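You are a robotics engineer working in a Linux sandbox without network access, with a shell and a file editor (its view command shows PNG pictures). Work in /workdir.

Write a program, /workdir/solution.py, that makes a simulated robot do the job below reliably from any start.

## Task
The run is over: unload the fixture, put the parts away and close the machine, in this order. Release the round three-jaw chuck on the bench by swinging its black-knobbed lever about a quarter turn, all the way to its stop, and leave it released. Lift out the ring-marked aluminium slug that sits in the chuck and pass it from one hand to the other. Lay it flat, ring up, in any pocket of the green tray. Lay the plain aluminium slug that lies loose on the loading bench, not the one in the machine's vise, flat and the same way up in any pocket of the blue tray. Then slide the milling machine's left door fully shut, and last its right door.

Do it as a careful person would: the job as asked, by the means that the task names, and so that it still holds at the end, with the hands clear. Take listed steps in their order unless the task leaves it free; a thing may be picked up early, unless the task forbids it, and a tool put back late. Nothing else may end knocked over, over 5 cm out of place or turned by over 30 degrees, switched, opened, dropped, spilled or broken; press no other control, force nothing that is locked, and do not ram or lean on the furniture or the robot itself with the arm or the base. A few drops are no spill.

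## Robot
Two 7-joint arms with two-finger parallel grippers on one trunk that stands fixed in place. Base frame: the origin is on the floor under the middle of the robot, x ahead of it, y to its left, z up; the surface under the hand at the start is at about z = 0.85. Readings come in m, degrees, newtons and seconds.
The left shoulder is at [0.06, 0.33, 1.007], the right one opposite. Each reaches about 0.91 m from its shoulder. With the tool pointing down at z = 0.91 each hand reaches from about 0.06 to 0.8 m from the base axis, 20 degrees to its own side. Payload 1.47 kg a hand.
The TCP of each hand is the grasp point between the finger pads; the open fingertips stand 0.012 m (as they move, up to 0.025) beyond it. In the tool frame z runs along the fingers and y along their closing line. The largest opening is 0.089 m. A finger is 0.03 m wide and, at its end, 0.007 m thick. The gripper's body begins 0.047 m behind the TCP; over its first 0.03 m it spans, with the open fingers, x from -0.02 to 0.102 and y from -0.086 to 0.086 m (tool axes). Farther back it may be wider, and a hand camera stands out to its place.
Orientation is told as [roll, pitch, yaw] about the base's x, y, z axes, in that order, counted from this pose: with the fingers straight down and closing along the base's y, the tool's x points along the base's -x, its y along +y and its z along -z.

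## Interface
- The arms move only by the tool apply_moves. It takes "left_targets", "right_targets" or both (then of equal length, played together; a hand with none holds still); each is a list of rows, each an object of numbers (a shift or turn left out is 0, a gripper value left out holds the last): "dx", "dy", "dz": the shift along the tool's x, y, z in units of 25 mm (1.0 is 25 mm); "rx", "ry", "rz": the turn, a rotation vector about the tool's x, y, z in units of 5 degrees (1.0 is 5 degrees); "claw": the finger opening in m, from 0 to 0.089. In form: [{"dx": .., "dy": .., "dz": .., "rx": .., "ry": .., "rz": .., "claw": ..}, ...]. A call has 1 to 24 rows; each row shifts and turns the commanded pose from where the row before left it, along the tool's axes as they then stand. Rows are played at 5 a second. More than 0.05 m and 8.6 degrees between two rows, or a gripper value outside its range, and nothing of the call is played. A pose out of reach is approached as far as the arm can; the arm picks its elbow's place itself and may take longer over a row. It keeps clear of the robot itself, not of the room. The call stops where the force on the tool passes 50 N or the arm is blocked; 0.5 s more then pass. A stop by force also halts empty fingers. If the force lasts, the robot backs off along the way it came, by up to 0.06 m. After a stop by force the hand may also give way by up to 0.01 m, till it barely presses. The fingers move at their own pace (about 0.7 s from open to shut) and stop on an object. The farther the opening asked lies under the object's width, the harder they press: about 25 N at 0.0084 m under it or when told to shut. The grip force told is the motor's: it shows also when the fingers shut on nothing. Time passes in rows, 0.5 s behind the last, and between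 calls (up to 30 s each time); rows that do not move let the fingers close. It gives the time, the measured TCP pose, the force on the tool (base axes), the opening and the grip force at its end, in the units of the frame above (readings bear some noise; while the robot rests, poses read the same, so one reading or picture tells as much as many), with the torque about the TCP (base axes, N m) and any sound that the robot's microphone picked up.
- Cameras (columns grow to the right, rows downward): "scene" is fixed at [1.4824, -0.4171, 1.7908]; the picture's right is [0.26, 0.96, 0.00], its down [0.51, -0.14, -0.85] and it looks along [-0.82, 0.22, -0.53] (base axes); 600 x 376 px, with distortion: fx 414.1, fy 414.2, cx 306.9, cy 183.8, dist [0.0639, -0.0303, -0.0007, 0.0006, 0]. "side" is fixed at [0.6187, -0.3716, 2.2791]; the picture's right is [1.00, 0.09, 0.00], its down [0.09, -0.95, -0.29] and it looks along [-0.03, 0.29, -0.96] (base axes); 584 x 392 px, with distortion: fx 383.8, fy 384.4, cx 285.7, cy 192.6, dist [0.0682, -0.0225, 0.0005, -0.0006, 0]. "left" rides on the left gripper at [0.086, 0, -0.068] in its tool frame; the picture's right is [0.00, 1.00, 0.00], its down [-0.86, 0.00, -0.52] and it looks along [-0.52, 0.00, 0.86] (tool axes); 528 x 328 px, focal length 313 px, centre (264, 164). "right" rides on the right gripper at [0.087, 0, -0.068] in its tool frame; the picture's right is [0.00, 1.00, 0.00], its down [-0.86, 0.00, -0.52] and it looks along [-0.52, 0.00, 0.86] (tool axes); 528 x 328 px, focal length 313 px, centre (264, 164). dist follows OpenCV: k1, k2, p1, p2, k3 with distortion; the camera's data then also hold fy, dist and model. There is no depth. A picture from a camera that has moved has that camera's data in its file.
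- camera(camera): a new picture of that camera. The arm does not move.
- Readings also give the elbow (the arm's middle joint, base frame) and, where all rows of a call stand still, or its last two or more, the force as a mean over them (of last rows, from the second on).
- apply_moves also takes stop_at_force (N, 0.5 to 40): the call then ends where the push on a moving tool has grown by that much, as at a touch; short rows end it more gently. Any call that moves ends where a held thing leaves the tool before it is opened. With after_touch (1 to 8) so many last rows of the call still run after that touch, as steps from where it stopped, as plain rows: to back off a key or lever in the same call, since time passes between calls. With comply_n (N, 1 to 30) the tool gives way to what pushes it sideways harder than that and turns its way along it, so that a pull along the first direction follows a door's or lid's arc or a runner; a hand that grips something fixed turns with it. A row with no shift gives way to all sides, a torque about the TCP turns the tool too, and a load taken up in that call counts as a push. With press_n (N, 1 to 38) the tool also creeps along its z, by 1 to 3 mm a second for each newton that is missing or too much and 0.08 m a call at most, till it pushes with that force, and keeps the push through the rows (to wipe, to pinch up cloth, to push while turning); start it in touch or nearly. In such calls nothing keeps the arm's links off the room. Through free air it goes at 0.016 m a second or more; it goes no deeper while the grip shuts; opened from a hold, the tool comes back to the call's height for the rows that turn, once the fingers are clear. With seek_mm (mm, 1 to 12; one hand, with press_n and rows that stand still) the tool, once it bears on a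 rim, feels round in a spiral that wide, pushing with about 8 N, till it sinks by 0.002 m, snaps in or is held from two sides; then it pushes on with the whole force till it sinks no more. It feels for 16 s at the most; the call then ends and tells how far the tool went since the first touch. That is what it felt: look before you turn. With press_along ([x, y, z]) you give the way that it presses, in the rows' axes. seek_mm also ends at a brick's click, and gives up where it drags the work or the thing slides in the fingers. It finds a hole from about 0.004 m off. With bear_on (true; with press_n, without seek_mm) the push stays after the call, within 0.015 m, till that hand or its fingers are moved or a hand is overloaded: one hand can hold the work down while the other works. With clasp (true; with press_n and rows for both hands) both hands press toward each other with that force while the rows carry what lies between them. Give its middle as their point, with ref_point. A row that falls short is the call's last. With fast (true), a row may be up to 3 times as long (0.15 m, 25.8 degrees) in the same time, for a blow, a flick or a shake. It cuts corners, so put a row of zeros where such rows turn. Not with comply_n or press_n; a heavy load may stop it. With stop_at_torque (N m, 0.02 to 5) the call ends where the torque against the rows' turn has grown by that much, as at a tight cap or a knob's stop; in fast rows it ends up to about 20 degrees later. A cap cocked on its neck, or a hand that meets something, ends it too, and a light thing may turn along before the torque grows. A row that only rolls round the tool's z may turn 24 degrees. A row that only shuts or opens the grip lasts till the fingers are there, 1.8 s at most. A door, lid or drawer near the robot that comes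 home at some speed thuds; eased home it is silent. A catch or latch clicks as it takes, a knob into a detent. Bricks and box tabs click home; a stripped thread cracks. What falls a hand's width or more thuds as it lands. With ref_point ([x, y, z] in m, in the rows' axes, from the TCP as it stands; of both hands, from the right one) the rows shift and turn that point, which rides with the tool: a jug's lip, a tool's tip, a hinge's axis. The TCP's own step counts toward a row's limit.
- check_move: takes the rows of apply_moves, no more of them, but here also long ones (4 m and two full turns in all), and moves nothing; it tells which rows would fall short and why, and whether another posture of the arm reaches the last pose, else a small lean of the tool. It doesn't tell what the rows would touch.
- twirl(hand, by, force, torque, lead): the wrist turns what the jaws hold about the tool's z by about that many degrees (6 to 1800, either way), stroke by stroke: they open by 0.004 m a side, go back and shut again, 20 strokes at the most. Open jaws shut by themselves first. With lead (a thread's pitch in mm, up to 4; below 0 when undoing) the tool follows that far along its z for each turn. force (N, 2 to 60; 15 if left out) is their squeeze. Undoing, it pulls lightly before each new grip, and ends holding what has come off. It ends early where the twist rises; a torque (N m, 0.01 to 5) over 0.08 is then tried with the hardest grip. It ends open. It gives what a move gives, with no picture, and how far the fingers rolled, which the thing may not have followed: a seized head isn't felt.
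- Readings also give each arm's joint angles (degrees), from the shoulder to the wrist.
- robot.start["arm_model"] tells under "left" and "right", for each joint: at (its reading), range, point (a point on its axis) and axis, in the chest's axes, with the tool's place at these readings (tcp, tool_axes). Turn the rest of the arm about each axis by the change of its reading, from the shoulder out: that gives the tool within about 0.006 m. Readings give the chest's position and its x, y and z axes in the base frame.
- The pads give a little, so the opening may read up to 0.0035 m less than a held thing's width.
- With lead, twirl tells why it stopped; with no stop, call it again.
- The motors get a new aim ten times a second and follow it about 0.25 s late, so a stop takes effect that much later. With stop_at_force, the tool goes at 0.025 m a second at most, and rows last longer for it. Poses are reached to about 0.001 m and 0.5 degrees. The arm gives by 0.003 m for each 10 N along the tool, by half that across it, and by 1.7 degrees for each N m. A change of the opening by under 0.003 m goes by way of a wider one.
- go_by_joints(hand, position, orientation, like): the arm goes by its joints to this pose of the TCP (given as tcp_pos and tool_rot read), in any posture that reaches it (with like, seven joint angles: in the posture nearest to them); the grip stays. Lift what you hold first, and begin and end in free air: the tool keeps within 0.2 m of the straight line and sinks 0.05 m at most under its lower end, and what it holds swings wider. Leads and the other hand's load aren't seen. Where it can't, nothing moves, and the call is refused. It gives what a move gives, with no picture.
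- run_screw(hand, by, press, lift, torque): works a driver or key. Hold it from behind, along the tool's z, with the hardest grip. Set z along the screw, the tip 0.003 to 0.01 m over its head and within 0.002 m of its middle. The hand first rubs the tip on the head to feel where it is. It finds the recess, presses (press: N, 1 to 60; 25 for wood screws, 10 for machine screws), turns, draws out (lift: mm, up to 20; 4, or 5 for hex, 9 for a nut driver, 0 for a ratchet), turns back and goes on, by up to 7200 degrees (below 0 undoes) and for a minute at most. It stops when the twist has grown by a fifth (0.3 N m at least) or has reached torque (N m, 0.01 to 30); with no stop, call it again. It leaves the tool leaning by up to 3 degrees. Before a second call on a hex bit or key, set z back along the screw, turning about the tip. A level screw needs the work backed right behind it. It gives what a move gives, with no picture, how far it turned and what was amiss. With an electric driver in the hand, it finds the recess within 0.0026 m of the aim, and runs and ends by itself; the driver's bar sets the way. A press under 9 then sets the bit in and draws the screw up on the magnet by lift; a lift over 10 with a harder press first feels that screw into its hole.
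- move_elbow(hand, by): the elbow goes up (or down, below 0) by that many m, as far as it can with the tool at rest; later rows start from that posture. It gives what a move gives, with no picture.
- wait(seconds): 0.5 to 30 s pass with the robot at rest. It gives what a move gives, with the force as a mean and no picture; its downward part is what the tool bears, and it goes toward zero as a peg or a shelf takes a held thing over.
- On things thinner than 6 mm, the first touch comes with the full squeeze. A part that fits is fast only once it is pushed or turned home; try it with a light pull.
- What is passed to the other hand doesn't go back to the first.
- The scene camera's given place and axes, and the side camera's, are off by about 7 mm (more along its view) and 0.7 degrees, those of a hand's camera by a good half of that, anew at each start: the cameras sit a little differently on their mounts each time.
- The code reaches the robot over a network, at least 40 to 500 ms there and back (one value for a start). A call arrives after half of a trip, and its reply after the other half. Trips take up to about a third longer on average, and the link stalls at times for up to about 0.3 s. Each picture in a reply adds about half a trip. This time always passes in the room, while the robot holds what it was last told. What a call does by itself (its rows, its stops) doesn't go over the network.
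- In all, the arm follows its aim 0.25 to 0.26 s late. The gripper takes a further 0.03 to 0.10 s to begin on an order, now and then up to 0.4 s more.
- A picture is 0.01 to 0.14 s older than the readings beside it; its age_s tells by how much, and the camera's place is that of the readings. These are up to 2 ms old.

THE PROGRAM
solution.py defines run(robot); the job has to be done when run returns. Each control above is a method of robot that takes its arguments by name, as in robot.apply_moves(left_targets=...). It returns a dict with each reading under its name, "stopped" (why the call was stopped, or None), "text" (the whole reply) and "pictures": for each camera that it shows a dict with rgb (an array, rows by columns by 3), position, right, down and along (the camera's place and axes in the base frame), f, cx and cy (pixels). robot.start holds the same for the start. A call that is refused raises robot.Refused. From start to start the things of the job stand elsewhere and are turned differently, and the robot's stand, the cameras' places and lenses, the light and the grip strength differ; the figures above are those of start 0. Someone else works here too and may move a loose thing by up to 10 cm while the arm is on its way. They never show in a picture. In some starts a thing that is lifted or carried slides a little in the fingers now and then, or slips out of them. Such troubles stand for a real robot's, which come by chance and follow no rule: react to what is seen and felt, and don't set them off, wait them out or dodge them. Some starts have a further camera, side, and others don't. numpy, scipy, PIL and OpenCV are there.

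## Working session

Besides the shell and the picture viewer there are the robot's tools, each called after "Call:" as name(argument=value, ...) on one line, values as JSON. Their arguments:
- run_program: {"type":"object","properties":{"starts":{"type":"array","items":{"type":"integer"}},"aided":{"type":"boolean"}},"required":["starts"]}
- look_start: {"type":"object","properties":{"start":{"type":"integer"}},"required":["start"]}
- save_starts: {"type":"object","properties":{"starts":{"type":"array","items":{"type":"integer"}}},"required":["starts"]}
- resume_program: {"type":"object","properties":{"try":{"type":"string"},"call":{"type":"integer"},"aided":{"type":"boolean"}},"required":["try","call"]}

Start 0 reads:
time_s: 0.0
left_tcp_pos: [0.2741, 0.1657, 1.3157]
left_tool_rot: [0.0, 0.0, 0.0]
left_wrist_force: [0.1, 0.3, 0.0]
left_wrist_torque: [-0.03, -0.01, 0.0]
left_gripper_width: 0.0885
left_gripper_force: 0.0
left_joint angles: [45.9, -18.3, -5.1, 73.0, -2.0, 125.2, -140.1]
left_elbow: [0.0356, 0.365, 1.3024]
right_tcp_pos: [0.3158, -0.0524, 1.3156]
right_tool_rot: [0.1, 0.1, -0.1]
right_wrist_force: [-0.5, 0.2, -0.1]
right_wrist_torque: [0.0, -0.01, -0.03]
right_gripper_width: 0.0888
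right_gripper_force: 0.1
right_joint angles: [41.7, 4.1, 6.3, 49.2, -0.4, 126.7, -132.2]
right_elbow: [0.111, -0.2745, 1.2937]
chest position: [0.0001, -0.0, 1.0071]
chest axes: [[1.0, -0.0002, 0.0], [0.0002, 1.0, 0.0], [0.0, 0.0, 1.0]]
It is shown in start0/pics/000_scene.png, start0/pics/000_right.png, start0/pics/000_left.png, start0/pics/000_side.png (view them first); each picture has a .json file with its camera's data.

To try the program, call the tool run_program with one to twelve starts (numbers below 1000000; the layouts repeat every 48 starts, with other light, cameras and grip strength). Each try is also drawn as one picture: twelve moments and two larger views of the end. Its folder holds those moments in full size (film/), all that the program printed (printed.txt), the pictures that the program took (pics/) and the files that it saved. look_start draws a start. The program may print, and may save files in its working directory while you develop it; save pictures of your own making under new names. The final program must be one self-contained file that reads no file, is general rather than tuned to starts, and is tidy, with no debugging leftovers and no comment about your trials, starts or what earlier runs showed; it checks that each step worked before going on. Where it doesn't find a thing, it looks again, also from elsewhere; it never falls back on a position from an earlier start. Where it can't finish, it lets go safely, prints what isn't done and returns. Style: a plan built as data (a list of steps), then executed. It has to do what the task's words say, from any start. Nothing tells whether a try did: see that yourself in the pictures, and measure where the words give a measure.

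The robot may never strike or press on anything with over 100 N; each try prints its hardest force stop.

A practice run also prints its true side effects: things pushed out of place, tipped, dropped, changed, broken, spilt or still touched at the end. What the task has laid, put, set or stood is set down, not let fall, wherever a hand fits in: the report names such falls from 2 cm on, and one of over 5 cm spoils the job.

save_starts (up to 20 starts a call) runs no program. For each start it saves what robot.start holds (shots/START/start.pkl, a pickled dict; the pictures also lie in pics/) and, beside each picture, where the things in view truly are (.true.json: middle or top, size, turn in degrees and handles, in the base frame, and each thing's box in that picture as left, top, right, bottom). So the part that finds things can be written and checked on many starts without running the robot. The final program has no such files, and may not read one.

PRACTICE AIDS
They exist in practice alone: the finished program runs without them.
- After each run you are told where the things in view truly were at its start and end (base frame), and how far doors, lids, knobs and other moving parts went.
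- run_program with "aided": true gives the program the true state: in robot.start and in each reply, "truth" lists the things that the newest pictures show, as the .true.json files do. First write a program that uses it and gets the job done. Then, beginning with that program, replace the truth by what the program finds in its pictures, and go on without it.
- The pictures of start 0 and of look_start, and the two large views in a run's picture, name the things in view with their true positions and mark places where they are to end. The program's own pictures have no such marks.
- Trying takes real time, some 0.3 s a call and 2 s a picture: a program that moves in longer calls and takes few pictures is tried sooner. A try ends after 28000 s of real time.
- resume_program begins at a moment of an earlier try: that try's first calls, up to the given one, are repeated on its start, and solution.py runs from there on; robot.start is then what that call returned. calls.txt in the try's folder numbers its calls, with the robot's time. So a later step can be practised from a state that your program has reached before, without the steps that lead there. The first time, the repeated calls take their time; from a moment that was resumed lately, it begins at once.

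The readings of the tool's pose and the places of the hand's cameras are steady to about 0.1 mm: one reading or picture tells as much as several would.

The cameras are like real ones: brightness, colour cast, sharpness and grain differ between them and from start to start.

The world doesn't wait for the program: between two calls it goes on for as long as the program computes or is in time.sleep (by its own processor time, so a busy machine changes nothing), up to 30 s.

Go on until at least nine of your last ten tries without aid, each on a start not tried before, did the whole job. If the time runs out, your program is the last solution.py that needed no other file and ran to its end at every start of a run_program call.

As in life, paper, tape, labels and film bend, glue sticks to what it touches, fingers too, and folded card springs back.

```bash
cd /workdir; ls -laR . | head -50; cat start0/pics/*.json; nproc; free -g; python3 -c "import cv2, scipy, numpy; print(cv2.__version__, scipy.__version__, numpy.__version__)"
```

```text
.:
total 16
drwxr-xr-x  4 agent agent 4096 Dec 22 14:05 .
drwxr-xr-x 22 root  root  4096 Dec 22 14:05 ..
drwxr-xr-x  2 agent agent 4096 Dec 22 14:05 pics
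drwxr-xr-x  3 agent agent 4096 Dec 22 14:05 start0

./pics:
total 8
drwxr-xr-x 2 agent agent 4096 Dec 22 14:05 .
drwxr-xr-x 4 agent agent 4096 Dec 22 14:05 ..

./start0:
total 12
drwxr-xr-x 3 agent agent 4096 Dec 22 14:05 .
drwxr-xr-x 4 agent agent 4096 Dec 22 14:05 ..
drwxr-xr-x 2 agent agent 4096 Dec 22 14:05 pics

./start0/pics:
total 1048
drwxr-xr-x 2 agent agent   4096 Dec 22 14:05 .
drwxr-xr-x 3 agent agent   4096 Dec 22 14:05 ..
-rw-r--r-- 1 agent agent    194 Jan  1  1970 000_left.json
-rw-r--r-- 1 agent agent 226002 Jan  1  1970 000_left.png
-rw-r--r-- 1 agent agent    196 Jan  1  1970 000_right.json
-rw-r--r-- 1 agent agent 211746 Jan  1  1970 000_right.png
-rw-r--r-- 1 agent agent    274 Jan  1  1970 000_scene.json
-rw-r--r-- 1 agent agent 284889 Jan  1  1970 000_scene.png
-rw-r--r-- 1 agent agent    271 Jan  1  1970 000_side.json
-rw-r--r-- 1 agent agent 318168 Jan  1  1970 000_side.png
{"position": [0.1879, 0.166, 1.3836], "right": [0.0001, 1.0, 0.0002], "down": [0.8554, -0.0002, 0.5179], "along": [0.5179, 0.0002, -0.8554], "f": 313.1, "cx": 264.0, "cy": 164.0, "age_s": 0.053}{"position": [0.2284, -0.0515, 1.3825], "right": [0.0015, 1.0, 0.0016], "down": [0.8563, -0.0021, 0.5163], "along": [0.5163, 0.0007, -0.8563], "f": 313.1, "cx": 264.0, "cy": 164.0, "age_s": 0.034}{"position": [1.4824, -0.4171, 1.7908], "right": [0.2621, 0.965, 0.0], "down": [0.5073, -0.1378, -0.8507], "along": [-0.821, 0.223, -0.5256], "f": 414.1, "cx": 306.9, "cy": 183.8, "fy": 414.2, "dist": [0.0639, -0.0303, -0.0007, 0.0006, 0], "model": "radial", "age_s": 0.039}{"position": [0.6187, -0.3716, 2.2791], "right": [0.996, 0.0896, 0.0], "down": [0.0858, -0.9532, -0.29], "along": [-0.026, 0.2888, -0.957], "f": 383.8, "cx": 285.7, "cy": 192.6, "fy": 384.4, "dist": [0.0682, -0.0225, 0.0005,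 -0.0006, 0], "model": "radial", "age_s": 0.04}2
               total        used        free      shared  buff/cache   available
Mem:               3           0           3           0           0           3
Swap:              0           0           0
4.12.0 1.16.1 2.3.5
```

View /workdir/start0/pics/000_scene.png

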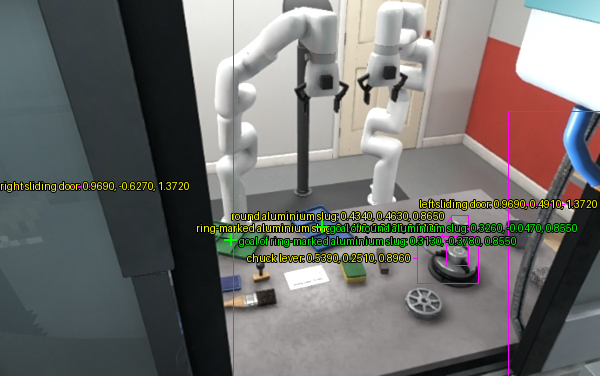

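View /workdir/start0/pics/000_side.png

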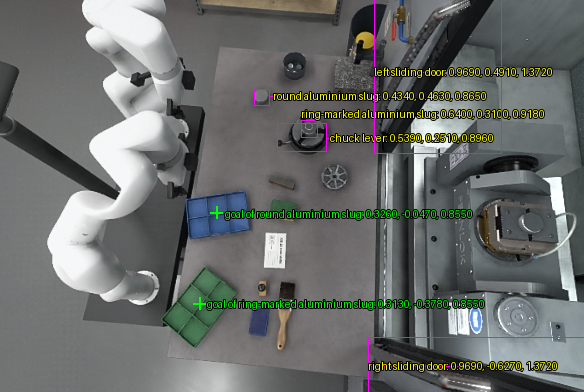

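View /workdir/start0/pics/000_left.png

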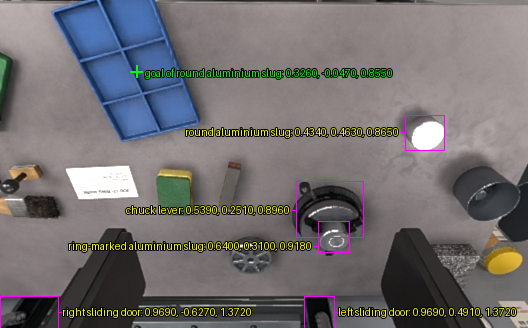

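View /workdir/start0/pics/000_right.png

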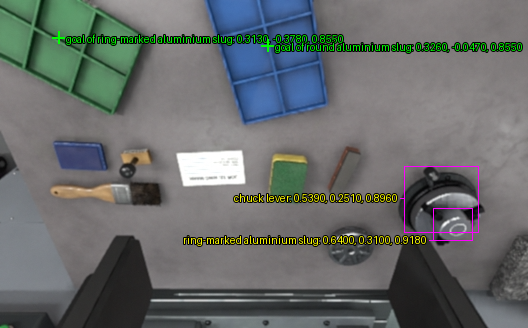

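Call:
save_starts(starts=[0,1,2,3,4,5,6,7,8,9,10,11,12,13,14,15,16,17,18,19])

```text
shots/0: start.pkl, pics/000_scene.true.json, pics/000_right.true.json, pics/000_left.true.json, pics/000_side.true.json
shots/1: start.pkl, pics/000_scene.true.json, pics/000_right.true.json, pics/000_left.true.json, pics/000_side.true.json
shots/2: start.pkl, pics/000_scene.true.json, pics/000_right.true.json, pics/000_left.true.json, pics/000_side.true.json
shots/3: start.pkl, pics/000_scene.true.json, pics/000_right.true.json, pics/000_left.true.json, pics/000_side.true.json
shots/4: start.pkl, pics/000_scene.true.json, pics/000_right.true.json, pics/000_left.true.json, pics/000_side.true.json
shots/5: start.pkl, pics/000_scene.true.json, pics/000_right.true.json, pics/000_left.true.json, pics/000_side.true.json
shots/6: start.pkl, pics/000_scene.true.json, pics/000_right.true.json, pics/000_left.true.json, pics/000_side.true.json
shots/7: start.pkl, pics/000_scene.true.json, pics/000_right.true.json, pics/000_left.true.json, pics/000_side.true.json
shots/8: start.pkl, pics/000_scene.true.json, pics/000_right.true.json, pics/000_left.true.json, pics/000_side.true.json
shots/9: start.pkl, pics/000_scene.true.json, pics/000_right.true.json, pics/000_left.true.json, pics/000_side.true.json
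shots/10: start.pkl, pics/000_scene.true.json, pics/000_right.true.json, pics/000_left.true.json, pics/000_side.true.json
shots/11: start.pkl, pics/000_scene.true.json, pics/000_right.true.json, pics/000_left.true.json, pics/000_side.true.json
shots/12: start.pkl, pics/000_scene.true.json, pics/000_right.true.json, pics/000_left.true.json, pics/000_side.true.json
shots/13: start.pkl, pics/000_scene.true.json, pics/000_right.true.json, pics/000_left.true.json, pics/000_side.true.json
shots/14: start.pkl, pics/000_scene.true.json, pics/000_right.true.json, pics/000_left.true.json, pics/000_side.true.json
shots/15: start.pkl, pics/000_scene.true.json, pics/000_right.true.json, pics/000_left.true.json, pics/000_side.true.json
shots/16: start.pkl, pics/000_scene.true.json, pics/000_right.true.json, pics/000_left.true.json, pics/000_side.true.json
shots/17: start.pkl, pics/000_scene.true.json, pics/000_right.true.json, pics/000_left.true.json, pics/000_side.true.json
shots/18: start.pkl, pics/000_scene.true.json, pics/000_right.true.json, pics/000_left.true.json, pics/000_side.true.json
shots/19: start.pkl, pics/000_scene.true.json, pics/000_right.true.json, pics/000_left.true.json, pics/000_side.true.json
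```

Call:
save_starts(starts=[20,21,22,23,24,25,26,27,28,29,30,31,32,33,34,35,36,37,38,39])

```text
shots/20: start.pkl, pics/000_scene.true.json, pics/000_right.true.json, pics/000_left.true.json, pics/000_side.true.json
shots/21: start.pkl, pics/000_scene.true.json, pics/000_right.true.json, pics/000_left.true.json, pics/000_side.true.json
shots/22: start.pkl, pics/000_scene.true.json, pics/000_right.true.json, pics/000_left.true.json, pics/000_side.true.json
shots/23: start.pkl, pics/000_scene.true.json, pics/000_right.true.json, pics/000_left.true.json, pics/000_side.true.json
shots/24: start.pkl, pics/000_scene.true.json, pics/000_right.true.json, pics/000_left.true.json, pics/000_side.true.json
shots/25: start.pkl, pics/000_scene.true.json, pics/000_right.true.json, pics/000_left.true.json, pics/000_side.true.json
shots/26: start.pkl, pics/000_scene.true.json, pics/000_right.true.json, pics/000_left.true.json, pics/000_side.true.json
shots/27: start.pkl, pics/000_scene.true.json, pics/000_right.true.json, pics/000_left.true.json, pics/000_side.true.json
shots/28: start.pkl, pics/000_scene.true.json, pics/000_right.true.json, pics/000_left.true.json, pics/000_side.true.json
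shots/29: start.pkl, pics/000_scene.true.json, pics/000_right.true.json, pics/000_left.true.json, pics/000_side.true.json
shots/30: start.pkl, pics/000_scene.true.json, pics/000_right.true.json, pics/000_left.true.json, pics/000_side.true.json
shots/31: start.pkl, pics/000_scene.true.json, pics/000_right.true.json, pics/000_left.true.json, pics/000_side.true.json
shots/32: start.pkl, pics/000_scene.true.json, pics/000_right.true.json, pics/000_left.true.json, pics/000_side.true.json
shots/33: start.pkl, pics/000_scene.true.json, pics/000_right.true.json, pics/000_left.true.json, pics/000_side.true.json
shots/34: start.pkl, pics/000_scene.true.json, pics/000_right.true.json, pics/000_left.true.json, pics/000_side.true.json
shots/35: start.pkl, pics/000_scene.true.json, pics/000_right.true.json, pics/000_left.true.json, pics/000_side.true.json
shots/36: start.pkl, pics/000_scene.true.json, pics/000_right.true.json, pics/000_left.true.json, pics/000_side.true.json
shots/37: start.pkl, pics/000_scene.true.json, pics/000_right.true.json, pics/000_left.true.json, pics/000_side.true.json
shots/38: start.pkl, pics/000_scene.true.json, pics/000_right.true.json, pics/000_left.true.json, pics/000_side.true.json
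shots/39: start.pkl, pics/000_scene.true.json, pics/000_right.true.json, pics/000_left.true.json, pics/000_side.true.json
```

Call:
save_starts(starts=[40,41,42,43,44,45,46,47])

```text
shots/40: start.pkl, pics/000_scene.true.json, pics/000_right.true.json, pics/000_left.true.json, pics/000_side.true.json
shots/41: start.pkl, pics/000_scene.true.json, pics/000_right.true.json, pics/000_left.true.json, pics/000_side.true.json
shots/42: start.pkl, pics/000_scene.true.json, pics/000_right.true.json, pics/000_left.true.json, pics/000_side.true.json
shots/43: start.pkl, pics/000_scene.true.json, pics/000_right.true.json, pics/000_left.true.json, pics/000_side.true.json
shots/44: start.pkl, pics/000_scene.true.json, pics/000_right.true.json, pics/000_left.true.json, pics/000_side.true.json
shots/45: start.pkl, pics/000_scene.true.json, pics/000_right.true.json, pics/000_left.true.json, pics/000_side.true.json
shots/46: start.pkl, pics/000_scene.true.json, pics/000_right.true.json, pics/000_left.true.json, pics/000_side.true.json
shots/47: start.pkl, pics/000_scene.true.json, pics/000_right.true.json, pics/000_left.true.json, pics/000_side.true.json
```

```bash
cd /workdir; ls shots/0 shots/0/pics; for f in shots/0/pics/*.true.json; do echo $f; cat $f; echo; done; python3 -c "
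import pickle
d=pickle.load(open('shots/0/start.pkl','rb'))
for k,v in d.items():
    if k=='pictures':
        for c,p in v.items(): print(c,{a:(b if a!='rgb' else b.shape) for a,b in p.items()})
    else: print(k,':',v)
"
```

```text
shots/0:
pics
start.pkl

shots/0/pics:
000_left.json
000_left.png
000_left.true.json
000_right.json
000_right.png
000_right.true.json
000_scene.json
000_scene.png
000_scene.true.json
000_side.json
000_side.png
000_side.true.json
shots/0/pics/000_left.true.json
{"time_s": 0.0, "things": [{"name": "chuck lever", "centre": [0.539, 0.251, 0.896], "handles": [[0.532, 0.247, 0.903]], "moves": "turns", "axis": [0.0, 0.0, 1.0], "pivot": [0.64, 0.31, 0.85], "now": 90.3, "shut_open": [0.0, 100.0], "box": [296, 181, 363, 237]}, {"name": "ring-marked aluminium slug", "centre": [0.64, 0.31, 0.918], "size": [0.058, 0.058, 0.03], "yaw": -90.0, "tilt": 0, "foot_top_z": [0.903, 0.933], "box": [318, 221, 349, 252]}, {"name": "done tray", "top": [0.313, -0.378, 0.855], "size": [0.218, 0.145], "yaw": -122.0}, {"name": "round aluminium slug", "centre": [0.434, 0.463, 0.865], "size": [0.058, 0.058, 0.03], "yaw": -158.0, "tilt": 0, "foot_top_z": [0.85, 0.88], "box": [405, 115, 444, 150]}, {"name": "raw tray", "top": [0.326, -0.047, 0.855], "size": [0.218, 0.145], "yaw": 14.0}, {"name": "left sliding door", "centre": [0.969, 0.491, 1.372], "handles": [[0.878, 0.313, 1.16]], "moves": "slides", "axis": [0.0, 1.0, 0.0], "now": 0.353, "shut_open": [0.0, 0.353], "box": [304, 296, 334, 328]}, {"name": "right sliding door", "centre": [0.969, -0.627, 1.372], "handles": [[0.878, -0.454, 1.16]], "moves": "slides", "axis": [0.0, -1.0, 0.0], "now": 0.353, "shut_open": [0.0, 0.353], "box": [0, 296, 58, 328]}]}
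shots/0/pics/000_right.true.json
{"time_s": 0.0, "things": [{"name": "chuck lever", "centre": [0.539, 0.251, 0.896], "handles": [[0.532, 0.247, 0.903]], "moves": "turns", "axis": [0.0, 0.0, 1.0], "pivot": [0.64, 0.31, 0.85], "now": 90.3, "shut_open": [0.0, 100.0], "box": [404, 166, 478, 232]}, {"name": "ring-marked aluminium slug", "centre": [0.64, 0.31, 0.918], "size": [0.058, 0.058, 0.03], "yaw": -90.0, "tilt": 0, "foot_top_z": [0.903, 0.933], "box": [433, 208, 472, 240]}, {"name": "done tray", "top": [0.313, -0.378, 0.855], "size": [0.218, 0.145], "yaw": -122.0}, {"name": "round aluminium slug", "centre": [0.434, 0.463, 0.865], "size": [0.058, 0.058, 0.03], "yaw": -158.0, "tilt": 0, "foot_top_z": [0.85, 0.88]}, {"name": "raw tray", "top": [0.326, -0.047, 0.855], "size": [0.218, 0.145], "yaw": 14.0}, {"name": "left sliding door", "centre": [0.969, 0.491, 1.372], "handles": [[0.878, 0.313, 1.16]], "moves": "slides", "axis": [0.0, 1.0, 0.0], "now": 0.353, "shut_open": [0.0, 0.353]}, {"name": "right sliding door", "centre": [0.969, -0.627, 1.372], "handles": [[0.878, -0.454, 1.16]], "moves": "slides", "axis": [0.0, -1.0, 0.0], "now": 0.353, "shut_open": [0.0, 0.353]}]}
shots/0/pics/000_scene.true.json
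{"time_s": 0.0, "things": [{"name": "chuck lever", "centre": [0.539, 0.251, 0.896], "handles": [[0.532, 0.247, 0.903]], "moves": "turns", "axis": [0.0, 0.0, 1.0], "pivot": [0.64, 0.31, 0.85], "now": 90.3, "shut_open": [0.0, 100.0], "box": [417, 236, 478, 283]}, {"name": "ring-marked aluminium slug", "centre": [0.64, 0.31, 0.918], "size": [0.058, 0.058, 0.03], "yaw": -90.0, "tilt": 0, "foot_top_z": [0.903, 0.933], "box": [446, 245, 468, 265]}, {"name": "done tray", "top": [0.313, -0.378, 0.855], "size": [0.218, 0.145], "yaw": -122.0}, {"name": "round aluminium slug", "centre": [0.434, 0.463, 0.865], "size": [0.058, 0.058, 0.03], "yaw": -158.0, "tilt": 0, "foot_top_z": [0.85, 0.88], "box": [451, 215, 468, 230]}, {"name": "raw tray", "top": [0.326, -0.047, 0.855], "size": [0.218, 0.145], "yaw": 14.0}, {"name": "left sliding door", "centre": [0.969, 0.491, 1.372], "handles": [[0.878, 0.313, 1.16]], "moves": "slides", "axis": [0.0, 1.0, 0.0], "now": 0.353, "shut_open": [0.0, 0.353], "box": [508, 111, 620, 379]}, {"name": "right sliding door", "centre": [0.969, -0.627, 1.372], "handles": [[0.878, -0.454, 1.16]], "moves": "slides", "axis": [0.0, -1.0, 0.0], "now": 0.353, "shut_open": [0.0, 0.353], "box": [-6, -13, 233, 380]}]}
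shots/0/pics/000_side.true.json
{"time_s": 0.0, "things": [{"name": "chuck lever", "centre": [0.539, 0.251, 0.896], "handles": [[0.532, 0.247, 0.903]], "moves": "turns", "axis": [0.0, 0.0, 1.0], "pivot": [0.64, 0.31, 0.85], "now": 90.3, "shut_open": [0.0, 100.0], "box": [277, 123, 326, 151]}, {"name": "ring-marked aluminium slug", "centre": [0.64, 0.31, 0.918], "size": [0.058, 0.058, 0.03], "yaw": -90.0, "tilt": 0, "foot_top_z": [0.903, 0.933], "box": [301, 120, 317, 137]}, {"name": "done tray", "top": [0.313, -0.378, 0.855], "size": [0.218, 0.145], "yaw": -122.0}, {"name": "round aluminium slug", "centre": [0.434, 0.463, 0.865], "size": [0.058, 0.058, 0.03], "yaw": -158.0, "tilt": 0, "foot_top_z": [0.85, 0.88], "box": [254, 89, 269, 105]}, {"name": "raw tray", "top": [0.326, -0.047, 0.855], "size": [0.218, 0.145], "yaw": 14.0}, {"name": "left sliding door", "centre": [0.969, 0.491, 1.372], "handles": [[0.878, 0.313, 1.16]], "moves": "slides", "axis": [0.0, 1.0, 0.0], "now": 0.353, "shut_open": [0.0, 0.353], "box": [374, -12, 501, 153]}, {"name": "right sliding door", "centre": [0.969, -0.627, 1.372], "handles": [[0.878, -0.454, 1.16]], "moves": "slides", "axis": [0.0, -1.0, 0.0], "now": 0.353, "shut_open": [0.0, 0.353], "box": [368, 337, 593, 399]}]}
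stopped : None
text : time_s: 0.0
left_tcp_pos: [0.2741, 0.1657, 1.3157]
left_tool_rot: [0.0, 0.0, 0.0]
left_wrist_force: [0.1, 0.3, 0.0]
left_wrist_torque: [-0.03, -0.01, 0.0]
left_gripper_width: 0.0885
left_gripper_force: 0.0
left_joint angles: [45.9, -18.3, -5.1, 73.0, -2.0, 125.2, -140.1]
left_elbow: [0.0356, 0.365, 1.3024]
right_tcp_pos: [0.3158, -0.0524, 1.3156]
right_tool_rot: [0.1, 0.1, -0.1]
right_wrist_force: [-0.5, 0.2, -0.1]
right_wrist_torque: [0.0, -0.01, -0.03]
right_gripper_width: 0.0888
right_gripper_force: 0.1
right_joint angles: [41.7, 4.1, 6.3, 49.2, -0.4, 126.7, -132.2]
right_elbow: [0.111, -0.2745, 1.2937]
chest position: [0.0001, -0.0, 1.0071]
chest axes: [[1.0, -0.0002, 0.0], [0.0002, 1.0, 0.0], [0.0, 0.0, 1.0]]
time_s : 0.0
left_tcp_pos : [0.2741, 0.1657, 1.3157]
left_tool_rot : [0.0, 0.0, 0.0]
left_wrist_force : [0.1, 0.3, 0.0]
left_wrist_torque : [-0.03, -0.01, 0.0]
left_gripper_width : 0.0885
left_gripper_force : 0.0
left_joint angles : [45.9, -18.3, -5.1, 73.0, -2.0, 125.2, -140.1]
left_elbow : [0.0356, 0.365, 1.3024]
right_tcp_pos : [0.3158, -0.0524, 1.3156]
right_tool_rot : [0.1, 0.1, -0.1]
right_wrist_force : [-0.5, 0.2, -0.1]
right_wrist_torque : [0.0, -0.01, -0.03]
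right_gripper_width : 0.0888
right_gripper_force : 0.1
right_joint angles : [41.7, 4.1, 6.3, 49.2, -0.4, 126.7, -132.2]
right_elbow : [0.111, -0.2745, 1.2937]
chest position : [0.0001, -0.0, 1.0071]
chest axes : [[1.0, -0.0002, 0.0], [0.0002, 1.0, 0.0], [0.0, 0.0, 1.0]]
scene {'position': array([ 1.4824, -0.4171,  1.7908]), 'right': array([0.2621, 0.965 , 0.    ]), 'down': array([ 0.5073, -0.1378, -0.8507]), 'along': array([-0.821 ,  0.223 , -0.5256]), 'f': 414.1, 'cx': 306.9, 'cy': 183.8, 'fy': 414.2, 'dist': array([ 0.0639, -0.0303, -0.0007,  0.0006,  0.    ]), 'model': 'radial', 'age_s': 0.039, 'rgb': (376, 600, 3)}
right {'position': array([ 0.2284, -0.0515,  1.3825]), 'right': array([0.0015, 1.    , 0.0016]), 'down': array([ 0.8563, -0.0021,  0.5163]), 'along': array([ 5.163e-01,  7.000e-04, -8.563e-01]), 'f': 313.1, 'cx': 264.0, 'cy': 164.0, 'age_s': 0.034, 'rgb': (328, 528, 3)}
left {'position': array([0.1879, 0.166 , 1.3836]), 'right': array([1.e-04, 1.e+00, 2.e-04]), 'down': array([ 8.554e-01, -2.000e-04,  5.179e-01]), 'along': array([ 5.179e-01,  2.000e-04, -8.554e-01]), 'f': 313.1, 'cx': 264.0, 'cy': 164.0, 'age_s': 0.053, 'rgb': (328, 528, 3)}
side {'position': array([ 0.6187, -0.3716,  2.2791]), 'right': array([0.996 , 0.0896, 0.    ]), 'down': array([ 0.0858, -0.9532, -0.29  ]), 'along': array([-0.026 ,  0.2888, -0.957 ]), 'f': 383.8, 'cx': 285.7, 'cy': 192.6, 'fy': 384.4, 'dist': array([ 0.0682, -0.0225,  0.0005, -0.0006,  0.    ]), 'model': 'radial', 'age_s': 0.04, 'rgb': (392, 584, 3)}
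arm_model : {'left': {'at': [45.92, -18.28, -5.1, 72.96, -1.96, 125.24, -140.06], 'range': [[-175.0, 175.0], [-116.0, 118.0], [-175.0, 175.0], [-3.0, 181.0], [-175.0, 175.0], [-95.0, 178.0], [-175.0, 175.0]], 'point': [[0.06, 0.33, 0.0], [0.06, 0.33, 0.0], [-0.0039, 0.396, 0.2782], [0.034, 0.3636, 0.2946], [0.2158, 0.2147, 0.5555], [0.2158, 0.2147, 0.5555], [0.2741, 0.1659, 0.4585]], 'axis': [[0.0, 0.0, -1.0], [0.7183, 0.6957, 0.0], [0.2182, -0.2253, -0.9495], [0.6568, 0.7535, -0.0279], [-0.6261, 0.5245, -0.577], [0.6421, 0.7666, 0.0], [0.0, 0.0, 1.0]], 'slides': [False, False, False, False, False, False, False], 'tcp': [0.2741, 0.1659, 0.3087], 'tool_axes': [[-1.0, 0.0001, 0.0], [0.0001, 1.0, 0.0], [0.0, 0.0, -1.0]]}, 'right': {'at': [41.69, 4.12, 6.32, 49.22, -0.43, 126.71, -132.16], 'range': [[-175.0, 175.0], [-116.0, 118.0], [-175.0, 175.0], [-3.0, 181.0], [-175.0, 175.0], [-95.0, 178.0], [-175.0, 175.0]], 'point': [[0.06, -0.33, 0.0], [0.06, -0.33, 0.0], [0.0757, -0.316, 0.2922], [0.1107, -0.2771, 0.2885], [0.2651, -0.1088, 0.5553], [0.2651, -0.1088, 0.5553], [0.316, -0.0524, 0.4582]], 'axis': [[0.0, 0.0, 1.0], [-0.6652, 0.7467, 0.0], [0.0536, 0.0477, 0.9974], [-0.7431, 0.6691, 0.0079], [0.5401, 0.5928, 0.5974], [-0.7401, 0.6725, 0.0018], [-0.0016, 0.001, -1.0]], 'slides': [False, False, False, False, False, False, False], 'tcp': [0.3158, -0.0523, 0.3084], 'tool_axes': [[-1.0, 0.0017, 0.0016], [0.0017, 1.0, 0.001], [-0.0016, 0.001, -1.0]]}}
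```

```bash
cd /workdir; cat > tools.py <<'EOF'
import pickle, json, glob, numpy as np
def load(s):
    d=pickle.load(open(f'/workdir/shots/{s}/start.pkl','rb'))
    th={}
    for f in glob.glob(f'/workdir/shots/{s}/pics/*.true.json'):
        for t in json.load(open(f))['things']:
            th.setdefault(t['name'],t)
    return d,th
EOF
python3 -c "
from tools import *
for s in range(48):
    d,t=load(s)
    def g(n,k): return t.get(n,{}).get(k)
    L=t.get('chuck lever')
    a=np.degrees(np.arctan2(L['handles'][0][1]-L['pivot'][1],L['handles'][0][0]-L['pivot'][0]))%360 if L else None
    print(s,list(d['pictures']),'piv',g('chuck lever','pivot'),'h',g('chuck lever','handles'),'ang %.0f'%a,g('chuck lever','now'),g('chuck lever','axis'),g('chuck lever','shut_open'),'| ring',g('ring-marked aluminium slug','centre'),g('ring-marked aluminium slug','size'))
"
```

```text
0 ['scene', 'right', 'left', 'side'] piv [0.64, 0.31, 0.85] h [[0.532, 0.247, 0.903]] ang 210 90.3 [0.0, 0.0, 1.0] [0.0, 100.0] | ring [0.64, 0.31, 0.918] [0.058, 0.058, 0.03]
1 ['scene', 'right', 'left', 'side'] piv [0.64, 0.46, 0.85] h [[0.532, 0.397, 0.903]] ang 210 90.3 [0.0, 0.0, 1.0] [0.0, 100.0] | ring [0.64, 0.46, 0.918] [0.058, 0.058, 0.03]
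2 ['scene', 'right', 'left', 'side'] piv [0.64, 0.46, 0.85] h [[0.532, 0.397, 0.903]] ang 210 90.3 [0.0, 0.0, 1.0] [0.0, 100.0] | ring [0.64, 0.46, 0.918] [0.058, 0.058, 0.03]
3 ['scene', 'right', 'left', 'side'] piv [0.64, 0.36, 0.85] h [[0.532, 0.297, 0.903]] ang 210 90.3 [0.0, 0.0, 1.0] [0.0, 100.0] | ring [0.64, 0.36, 0.918] [0.058, 0.058, 0.03]
4 ['scene', 'right', 'left', 'side'] piv [0.64, 0.36, 0.85] h [[0.532, 0.297, 0.903]] ang 210 90.3 [0.0, 0.0, 1.0] [0.0, 100.0] | ring [0.64, 0.36, 0.918] [0.058, 0.058, 0.03]
5 ['scene', 'right', 'left', 'side'] piv [0.64, 0.36, 0.85] h [[0.532, 0.297, 0.903]] ang 210 90.3 [0.0, 0.0, 1.0] [0.0, 100.0] | ring [0.64, 0.36, 0.918] [0.058, 0.058, 0.03]
6 ['scene', 'right', 'left', 'side'] piv [0.64, 0.36, 0.85] h [[0.532, 0.297, 0.903]] ang 210 90.3 [0.0, 0.0, 1.0] [0.0, 100.0] | ring [0.64, 0.36, 0.918] [0.058, 0.058, 0.03]
7 ['scene', 'right', 'left', 'side'] piv [0.64, 0.31, 0.85] h [[0.532, 0.247, 0.903]] ang 210 90.3 [0.0, 0.0, 1.0] [0.0, 100.0] | ring [0.64, 0.31, 0.918] [0.058, 0.058, 0.03]
8 ['scene', 'right', 'left', 'side'] piv [0.64, 0.36, 0.85] h [[0.532, 0.297, 0.903]] ang 210 90.3 [0.0, 0.0, 1.0] [0.0, 100.0] | ring [0.64, 0.36, 0.918] [0.058, 0.058, 0.03]
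9 ['scene', 'right', 'left', 'side'] piv [0.64, 0.36, 0.85] h [[0.532, 0.297, 0.903]] ang 210 90.3 [0.0, 0.0, 1.0] [0.0, 100.0] | ring [0.64, 0.36, 0.918] [0.058, 0.058, 0.03]
10 ['scene', 'right', 'left', 'side'] piv [0.64, 0.36, 0.85] h [[0.532, 0.297, 0.903]] ang 210 90.3 [0.0, 0.0, 1.0] [0.0, 100.0] | ring [0.64, 0.36, 0.918] [0.058, 0.058, 0.03]
11 ['scene', 'right', 'left', 'side'] piv [0.64, 0.36, 0.85] h [[0.532, 0.297, 0.903]] ang 210 90.3 [0.0, 0.0, 1.0] [0.0, 100.0] | ring [0.64, 0.36, 0.918] [0.058, 0.058, 0.03]
12 ['scene', 'right', 'left', 'side'] piv [0.64, 0.36, 0.85] h [[0.532, 0.297, 0.903]] ang 210 90.3 [0.0, 0.0, 1.0] [0.0, 100.0] | ring [0.64, 0.36, 0.918] [0.058, 0.058, 0.03]
13 ['scene', 'right', 'left', 'side'] piv [0.64, 0.36, 0.85] h [[0.532, 0.297, 0.903]] ang 210 90.3 [0.0, 0.0, 1.0] [0.0, 100.0] | ring [0.64, 0.36, 0.918] [0.058, 0.058, 0.03]
14 ['scene', 'right', 'left', 'side'] piv [0.64, 0.36, 0.85] h [[0.532, 0.297, 0.903]] ang 210 90.3 [0.0, 0.0, 1.0] [0.0, 100.0] | ring [0.64, 0.36, 0.918] [0.058, 0.058, 0.03]
15 ['scene', 'right', 'left', 'side'] piv [0.64, 0.36, 0.85] h [[0.532, 0.297, 0.903]] ang 210 90.3 [0.0, 0.0, 1.0] [0.0, 100.0] | ring [0.64, 0.36, 0.918] [0.058, 0.058, 0.03]
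16 ['scene', 'right', 'left', 'side'] piv [0.64, 0.46, 0.85] h [[0.532, 0.397, 0.903]] ang 210 90.3 [0.0, 0.0, 1.0] [0.0, 100.0] | ring [0.64, 0.46, 0.918] [0.058, 0.058, 0.03]
17 ['scene', 'right', 'left', 'side'] piv [0.64, 0.36, 0.85] h [[0.532, 0.297, 0.903]] ang 210 90.3 [0.0, 0.0, 1.0] [0.0, 100.0] | ring [0.64, 0.36, 0.918] [0.058, 0.058, 0.03]
18 ['scene', 'right', 'left', 'side'] piv [0.64, 0.31, 0.85] h [[0.532, 0.247, 0.903]] ang 210 90.3 [0.0, 0.0, 1.0] [0.0, 100.0] | ring [0.64, 0.31, 0.918] [0.058, 0.058, 0.03]
19 ['scene', 'right', 'left', 'side'] piv [0.64, 0.36, 0.85] h [[0.532, 0.297, 0.903]] ang 210 90.3 [0.0, 0.0, 1.0] [0.0, 100.0] | ring [0.64, 0.36, 0.918] [0.058, 0.058, 0.03]
20 ['scene', 'right', 'left', 'side'] piv [0.64, 0.36, 0.85] h [[0.532, 0.297, 0.903]] ang 210 90.3 [0.0, 0.0, 1.0] [0.0, 100.0] | ring [0.64, 0.36, 0.918] [0.058, 0.058, 0.03]
21 ['scene', 'right', 'left', 'side'] piv [0.64, 0.36, 0.85] h [[0.532, 0.297, 0.903]] ang 210 90.3 [0.0, 0.0, 1.0] [0.0, 100.0] | ring [0.64, 0.36, 0.918] [0.058, 0.058, 0.03]
22 ['scene', 'right', 'left', 'side'] piv [0.64, 0.46, 0.85] h [[0.532, 0.397, 0.903]] ang 210 90.3 [0.0, 0.0, 1.0] [0.0, 100.0] | ring [0.64, 0.46, 0.918] [0.058, 0.058, 0.03]
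23 ['scene', 'right', 'left', 'side'] piv [0.64, 0.36, 0.85] h [[0.532, 0.297, 0.903]] ang 210 90.3 [0.0, 0.0, 1.0] [0.0, 100.0] | ring [0.64, 0.36, 0.918] [0.058, 0.058, 0.03]
24 ['scene', 'right', 'left', 'side'] piv [0.64, 0.36, 0.85] h [[0.532, 0.297, 0.903]] ang 210 90.3 [0.0, 0.0, 1.0] [0.0, 100.0] | ring [0.64, 0.36, 0.918] [0.058, 0.058, 0.03]
25 ['scene', 'right', 'left', 'side'] piv [0.64, 0.36, 0.85] h [[0.532, 0.297, 0.903]] ang 210 90.3 [0.0, 0.0, 1.0] [0.0, 100.0] | ring [0.64, 0.36, 0.918] [0.058, 0.058, 0.03]
26 ['scene', 'right', 'left', 'side'] piv [0.64, 0.36, 0.85] h [[0.532, 0.297, 0.903]] ang 210 90.3 [0.0, 0.0, 1.0] [0.0, 100.0] | ring [0.64, 0.36, 0.918] [0.058, 0.058, 0.03]
27 ['scene', 'right', 'left', 'side'] piv [0.64, 0.36, 0.85] h [[0.532, 0.297, 0.903]] ang 210 90.3 [0.0, 0.0, 1.0] [0.0, 100.0] | ring [0.64, 0.36, 0.918] [0.058, 0.058, 0.03]
28 ['scene', 'right', 'left', 'side'] piv [0.64, 0.36, 0.85] h [[0.532, 0.297, 0.903]] ang 210 90.3 [0.0, 0.0, 1.0] [0.0, 100.0] | ring [0.64, 0.36, 0.918] [0.058, 0.058, 0.03]
29 ['scene', 'right', 'left', 'side'] piv [0.64, 0.36, 0.85] h [[0.532, 0.297, 0.903]] ang 210 90.3 [0.0, 0.0, 1.0] [0.0, 100.0] | ring [0.64, 0.36, 0.918] [0.058, 0.058, 0.03]
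30 ['scene', 'right', 'left', 'side'] piv [0.64, 0.36, 0.85] h [[0.532, 0.297, 0.903]] ang 210 90.3 [0.0, 0.0, 1.0] [0.0, 100.0] | ring [0.64, 0.36, 0.918] [0.058, 0.058, 0.03]
31 ['scene', 'right', 'left', 'side'] piv [0.64, 0.36, 0.85] h [[0.532, 0.297, 0.903]] ang 210 90.3 [0.0, 0.0, 1.0] [0.0, 100.0] | ring [0.64, 0.36, 0.918] [0.058, 0.058, 0.03]
32 ['scene', 'right', 'left', 'side'] piv [0.64, 0.36, 0.85] h [[0.532, 0.297, 0.903]] ang 210 90.3 [0.0, 0.0, 1.0] [0.0, 100.0] | ring [0.64, 0.36, 0.918] [0.058, 0.058, 0.03]
33 ['scene', 'right', 'left', 'side'] piv [0.64, 0.46, 0.85] h [[0.532, 0.397, 0.903]] ang 210 90.3 [0.0, 0.0, 1.0] [0.0, 100.0] | ring [0.64, 0.46, 0.918] [0.058, 0.058, 0.03]
34 ['scene', 'right', 'left', 'side'] piv [0.64, 0.36, 0.85] h [[0.532, 0.297, 0.903]] ang 210 90.3 [0.0, 0.0, 1.0] [0.0, 100.0] | ring [0.64, 0.36, 0.918] [0.058, 0.058, 0.03]
35 ['scene', 'right', 'left', 'side'] piv [0.64, 0.36, 0.85] h [[0.532, 0.297, 0.903]] ang 210 90.3 [0.0, 0.0, 1.0] [0.0, 100.0] | ring [0.64, 0.36, 0.918] [0.058, 0.058, 0.03]
36 ['scene', 'right', 'left', 'side'] piv [0.64, 0.46, 0.85] h [[0.532, 0.397, 0.903]] ang 210 90.3 [0.0, 0.0, 1.0] [0.0, 100.0] | ring [0.64, 0.46, 0.918] [0.058, 0.058, 0.03]
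37 ['scene', 'right', 'left', 'side'] piv [0.64, 0.41, 0.85] h [[0.532, 0.347, 0.903]] ang 210 90.3 [0.0, 0.0, 1.0] [0.0, 100.0] | ring [0.64, 0.41, 0.918] [0.058, 0.058, 0.03]
38 ['scene', 'right', 'left', 'side'] piv [0.64, 0.46, 0.85] h [[0.532, 0.397, 0.903]] ang 210 90.3 [0.0, 0.0, 1.0] [0.0, 100.0] | ring [0.64, 0.46, 0.918] [0.058, 0.058, 0.03]
39 ['scene', 'right', 'left', 'side'] piv [0.64, 0.46, 0.85] h [[0.532, 0.397, 0.903]] ang 210 90.3 [0.0, 0.0, 1.0] [0.0, 100.0] | ring [0.64, 0.46, 0.918] [0.058, 0.058, 0.03]
40 ['scene', 'right', 'left', 'side'] piv [0.64, 0.46, 0.85] h [[0.532, 0.397, 0.903]] ang 210 90.3 [0.0, 0.0, 1.0] [0.0, 100.0] | ring [0.64, 0.46, 0.918] [0.058, 0.058, 0.03]
41 ['scene', 'right', 'left', 'side'] piv [0.64, 0.36, 0.85] h [[0.532, 0.297, 0.903]] ang 210 90.3 [0.0, 0.0, 1.0] [0.0, 100.0] | ring [0.64, 0.36, 0.918] [0.058, 0.058, 0.03]
42 ['scene', 'right', 'left', 'side'] piv [0.64, 0.36, 0.85] h [[0.532, 0.297, 0.903]] ang 210 90.3 [0.0, 0.0, 1.0] [0.0, 100.0] | ring [0.64, 0.36, 0.918] [0.058, 0.058, 0.03]
43 ['scene', 'right', 'left', 'side'] piv [0.64, 0.41, 0.85] h [[0.532, 0.347, 0.903]] ang 210 90.3 [0.0, 0.0, 1.0] [0.0, 100.0] | ring [0.64, 0.41, 0.918] [0.058, 0.058, 0.03]
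44 ['scene', 'right', 'left', 'side'] piv [0.64, 0.31, 0.85] h [[0.532, 0.247, 0.903]] ang 210 90.3 [0.0, 0.0, 1.0] [0.0, 100.0] | ring [0.64, 0.31, 0.918] [0.058, 0.058, 0.03]
45 ['scene', 'right', 'left', 'side'] piv [0.64, 0.36, 0.85] h [[0.532, 0.297, 0.903]] ang 210 90.3 [0.0, 0.0, 1.0] [0.0, 100.0] | ring [0.64, 0.36, 0.918] [0.058, 0.058, 0.03]
46 ['scene', 'right', 'left', 'side'] piv [0.64, 0.36, 0.85] h [[0.532, 0.297, 0.903]] ang 210 90.3 [0.0, 0.0, 1.0] [0.0, 100.0] | ring [0.64, 0.36, 0.918] [0.058, 0.058, 0.03]
47 ['scene', 'right', 'left', 'side'] piv [0.64, 0.36, 0.85] h [[0.532, 0.297, 0.903]] ang 210 90.3 [0.0, 0.0, 1.0] [0.0, 100.0] | ring [0.64, 0.36, 0.918] [0.058, 0.058, 0.03]
```

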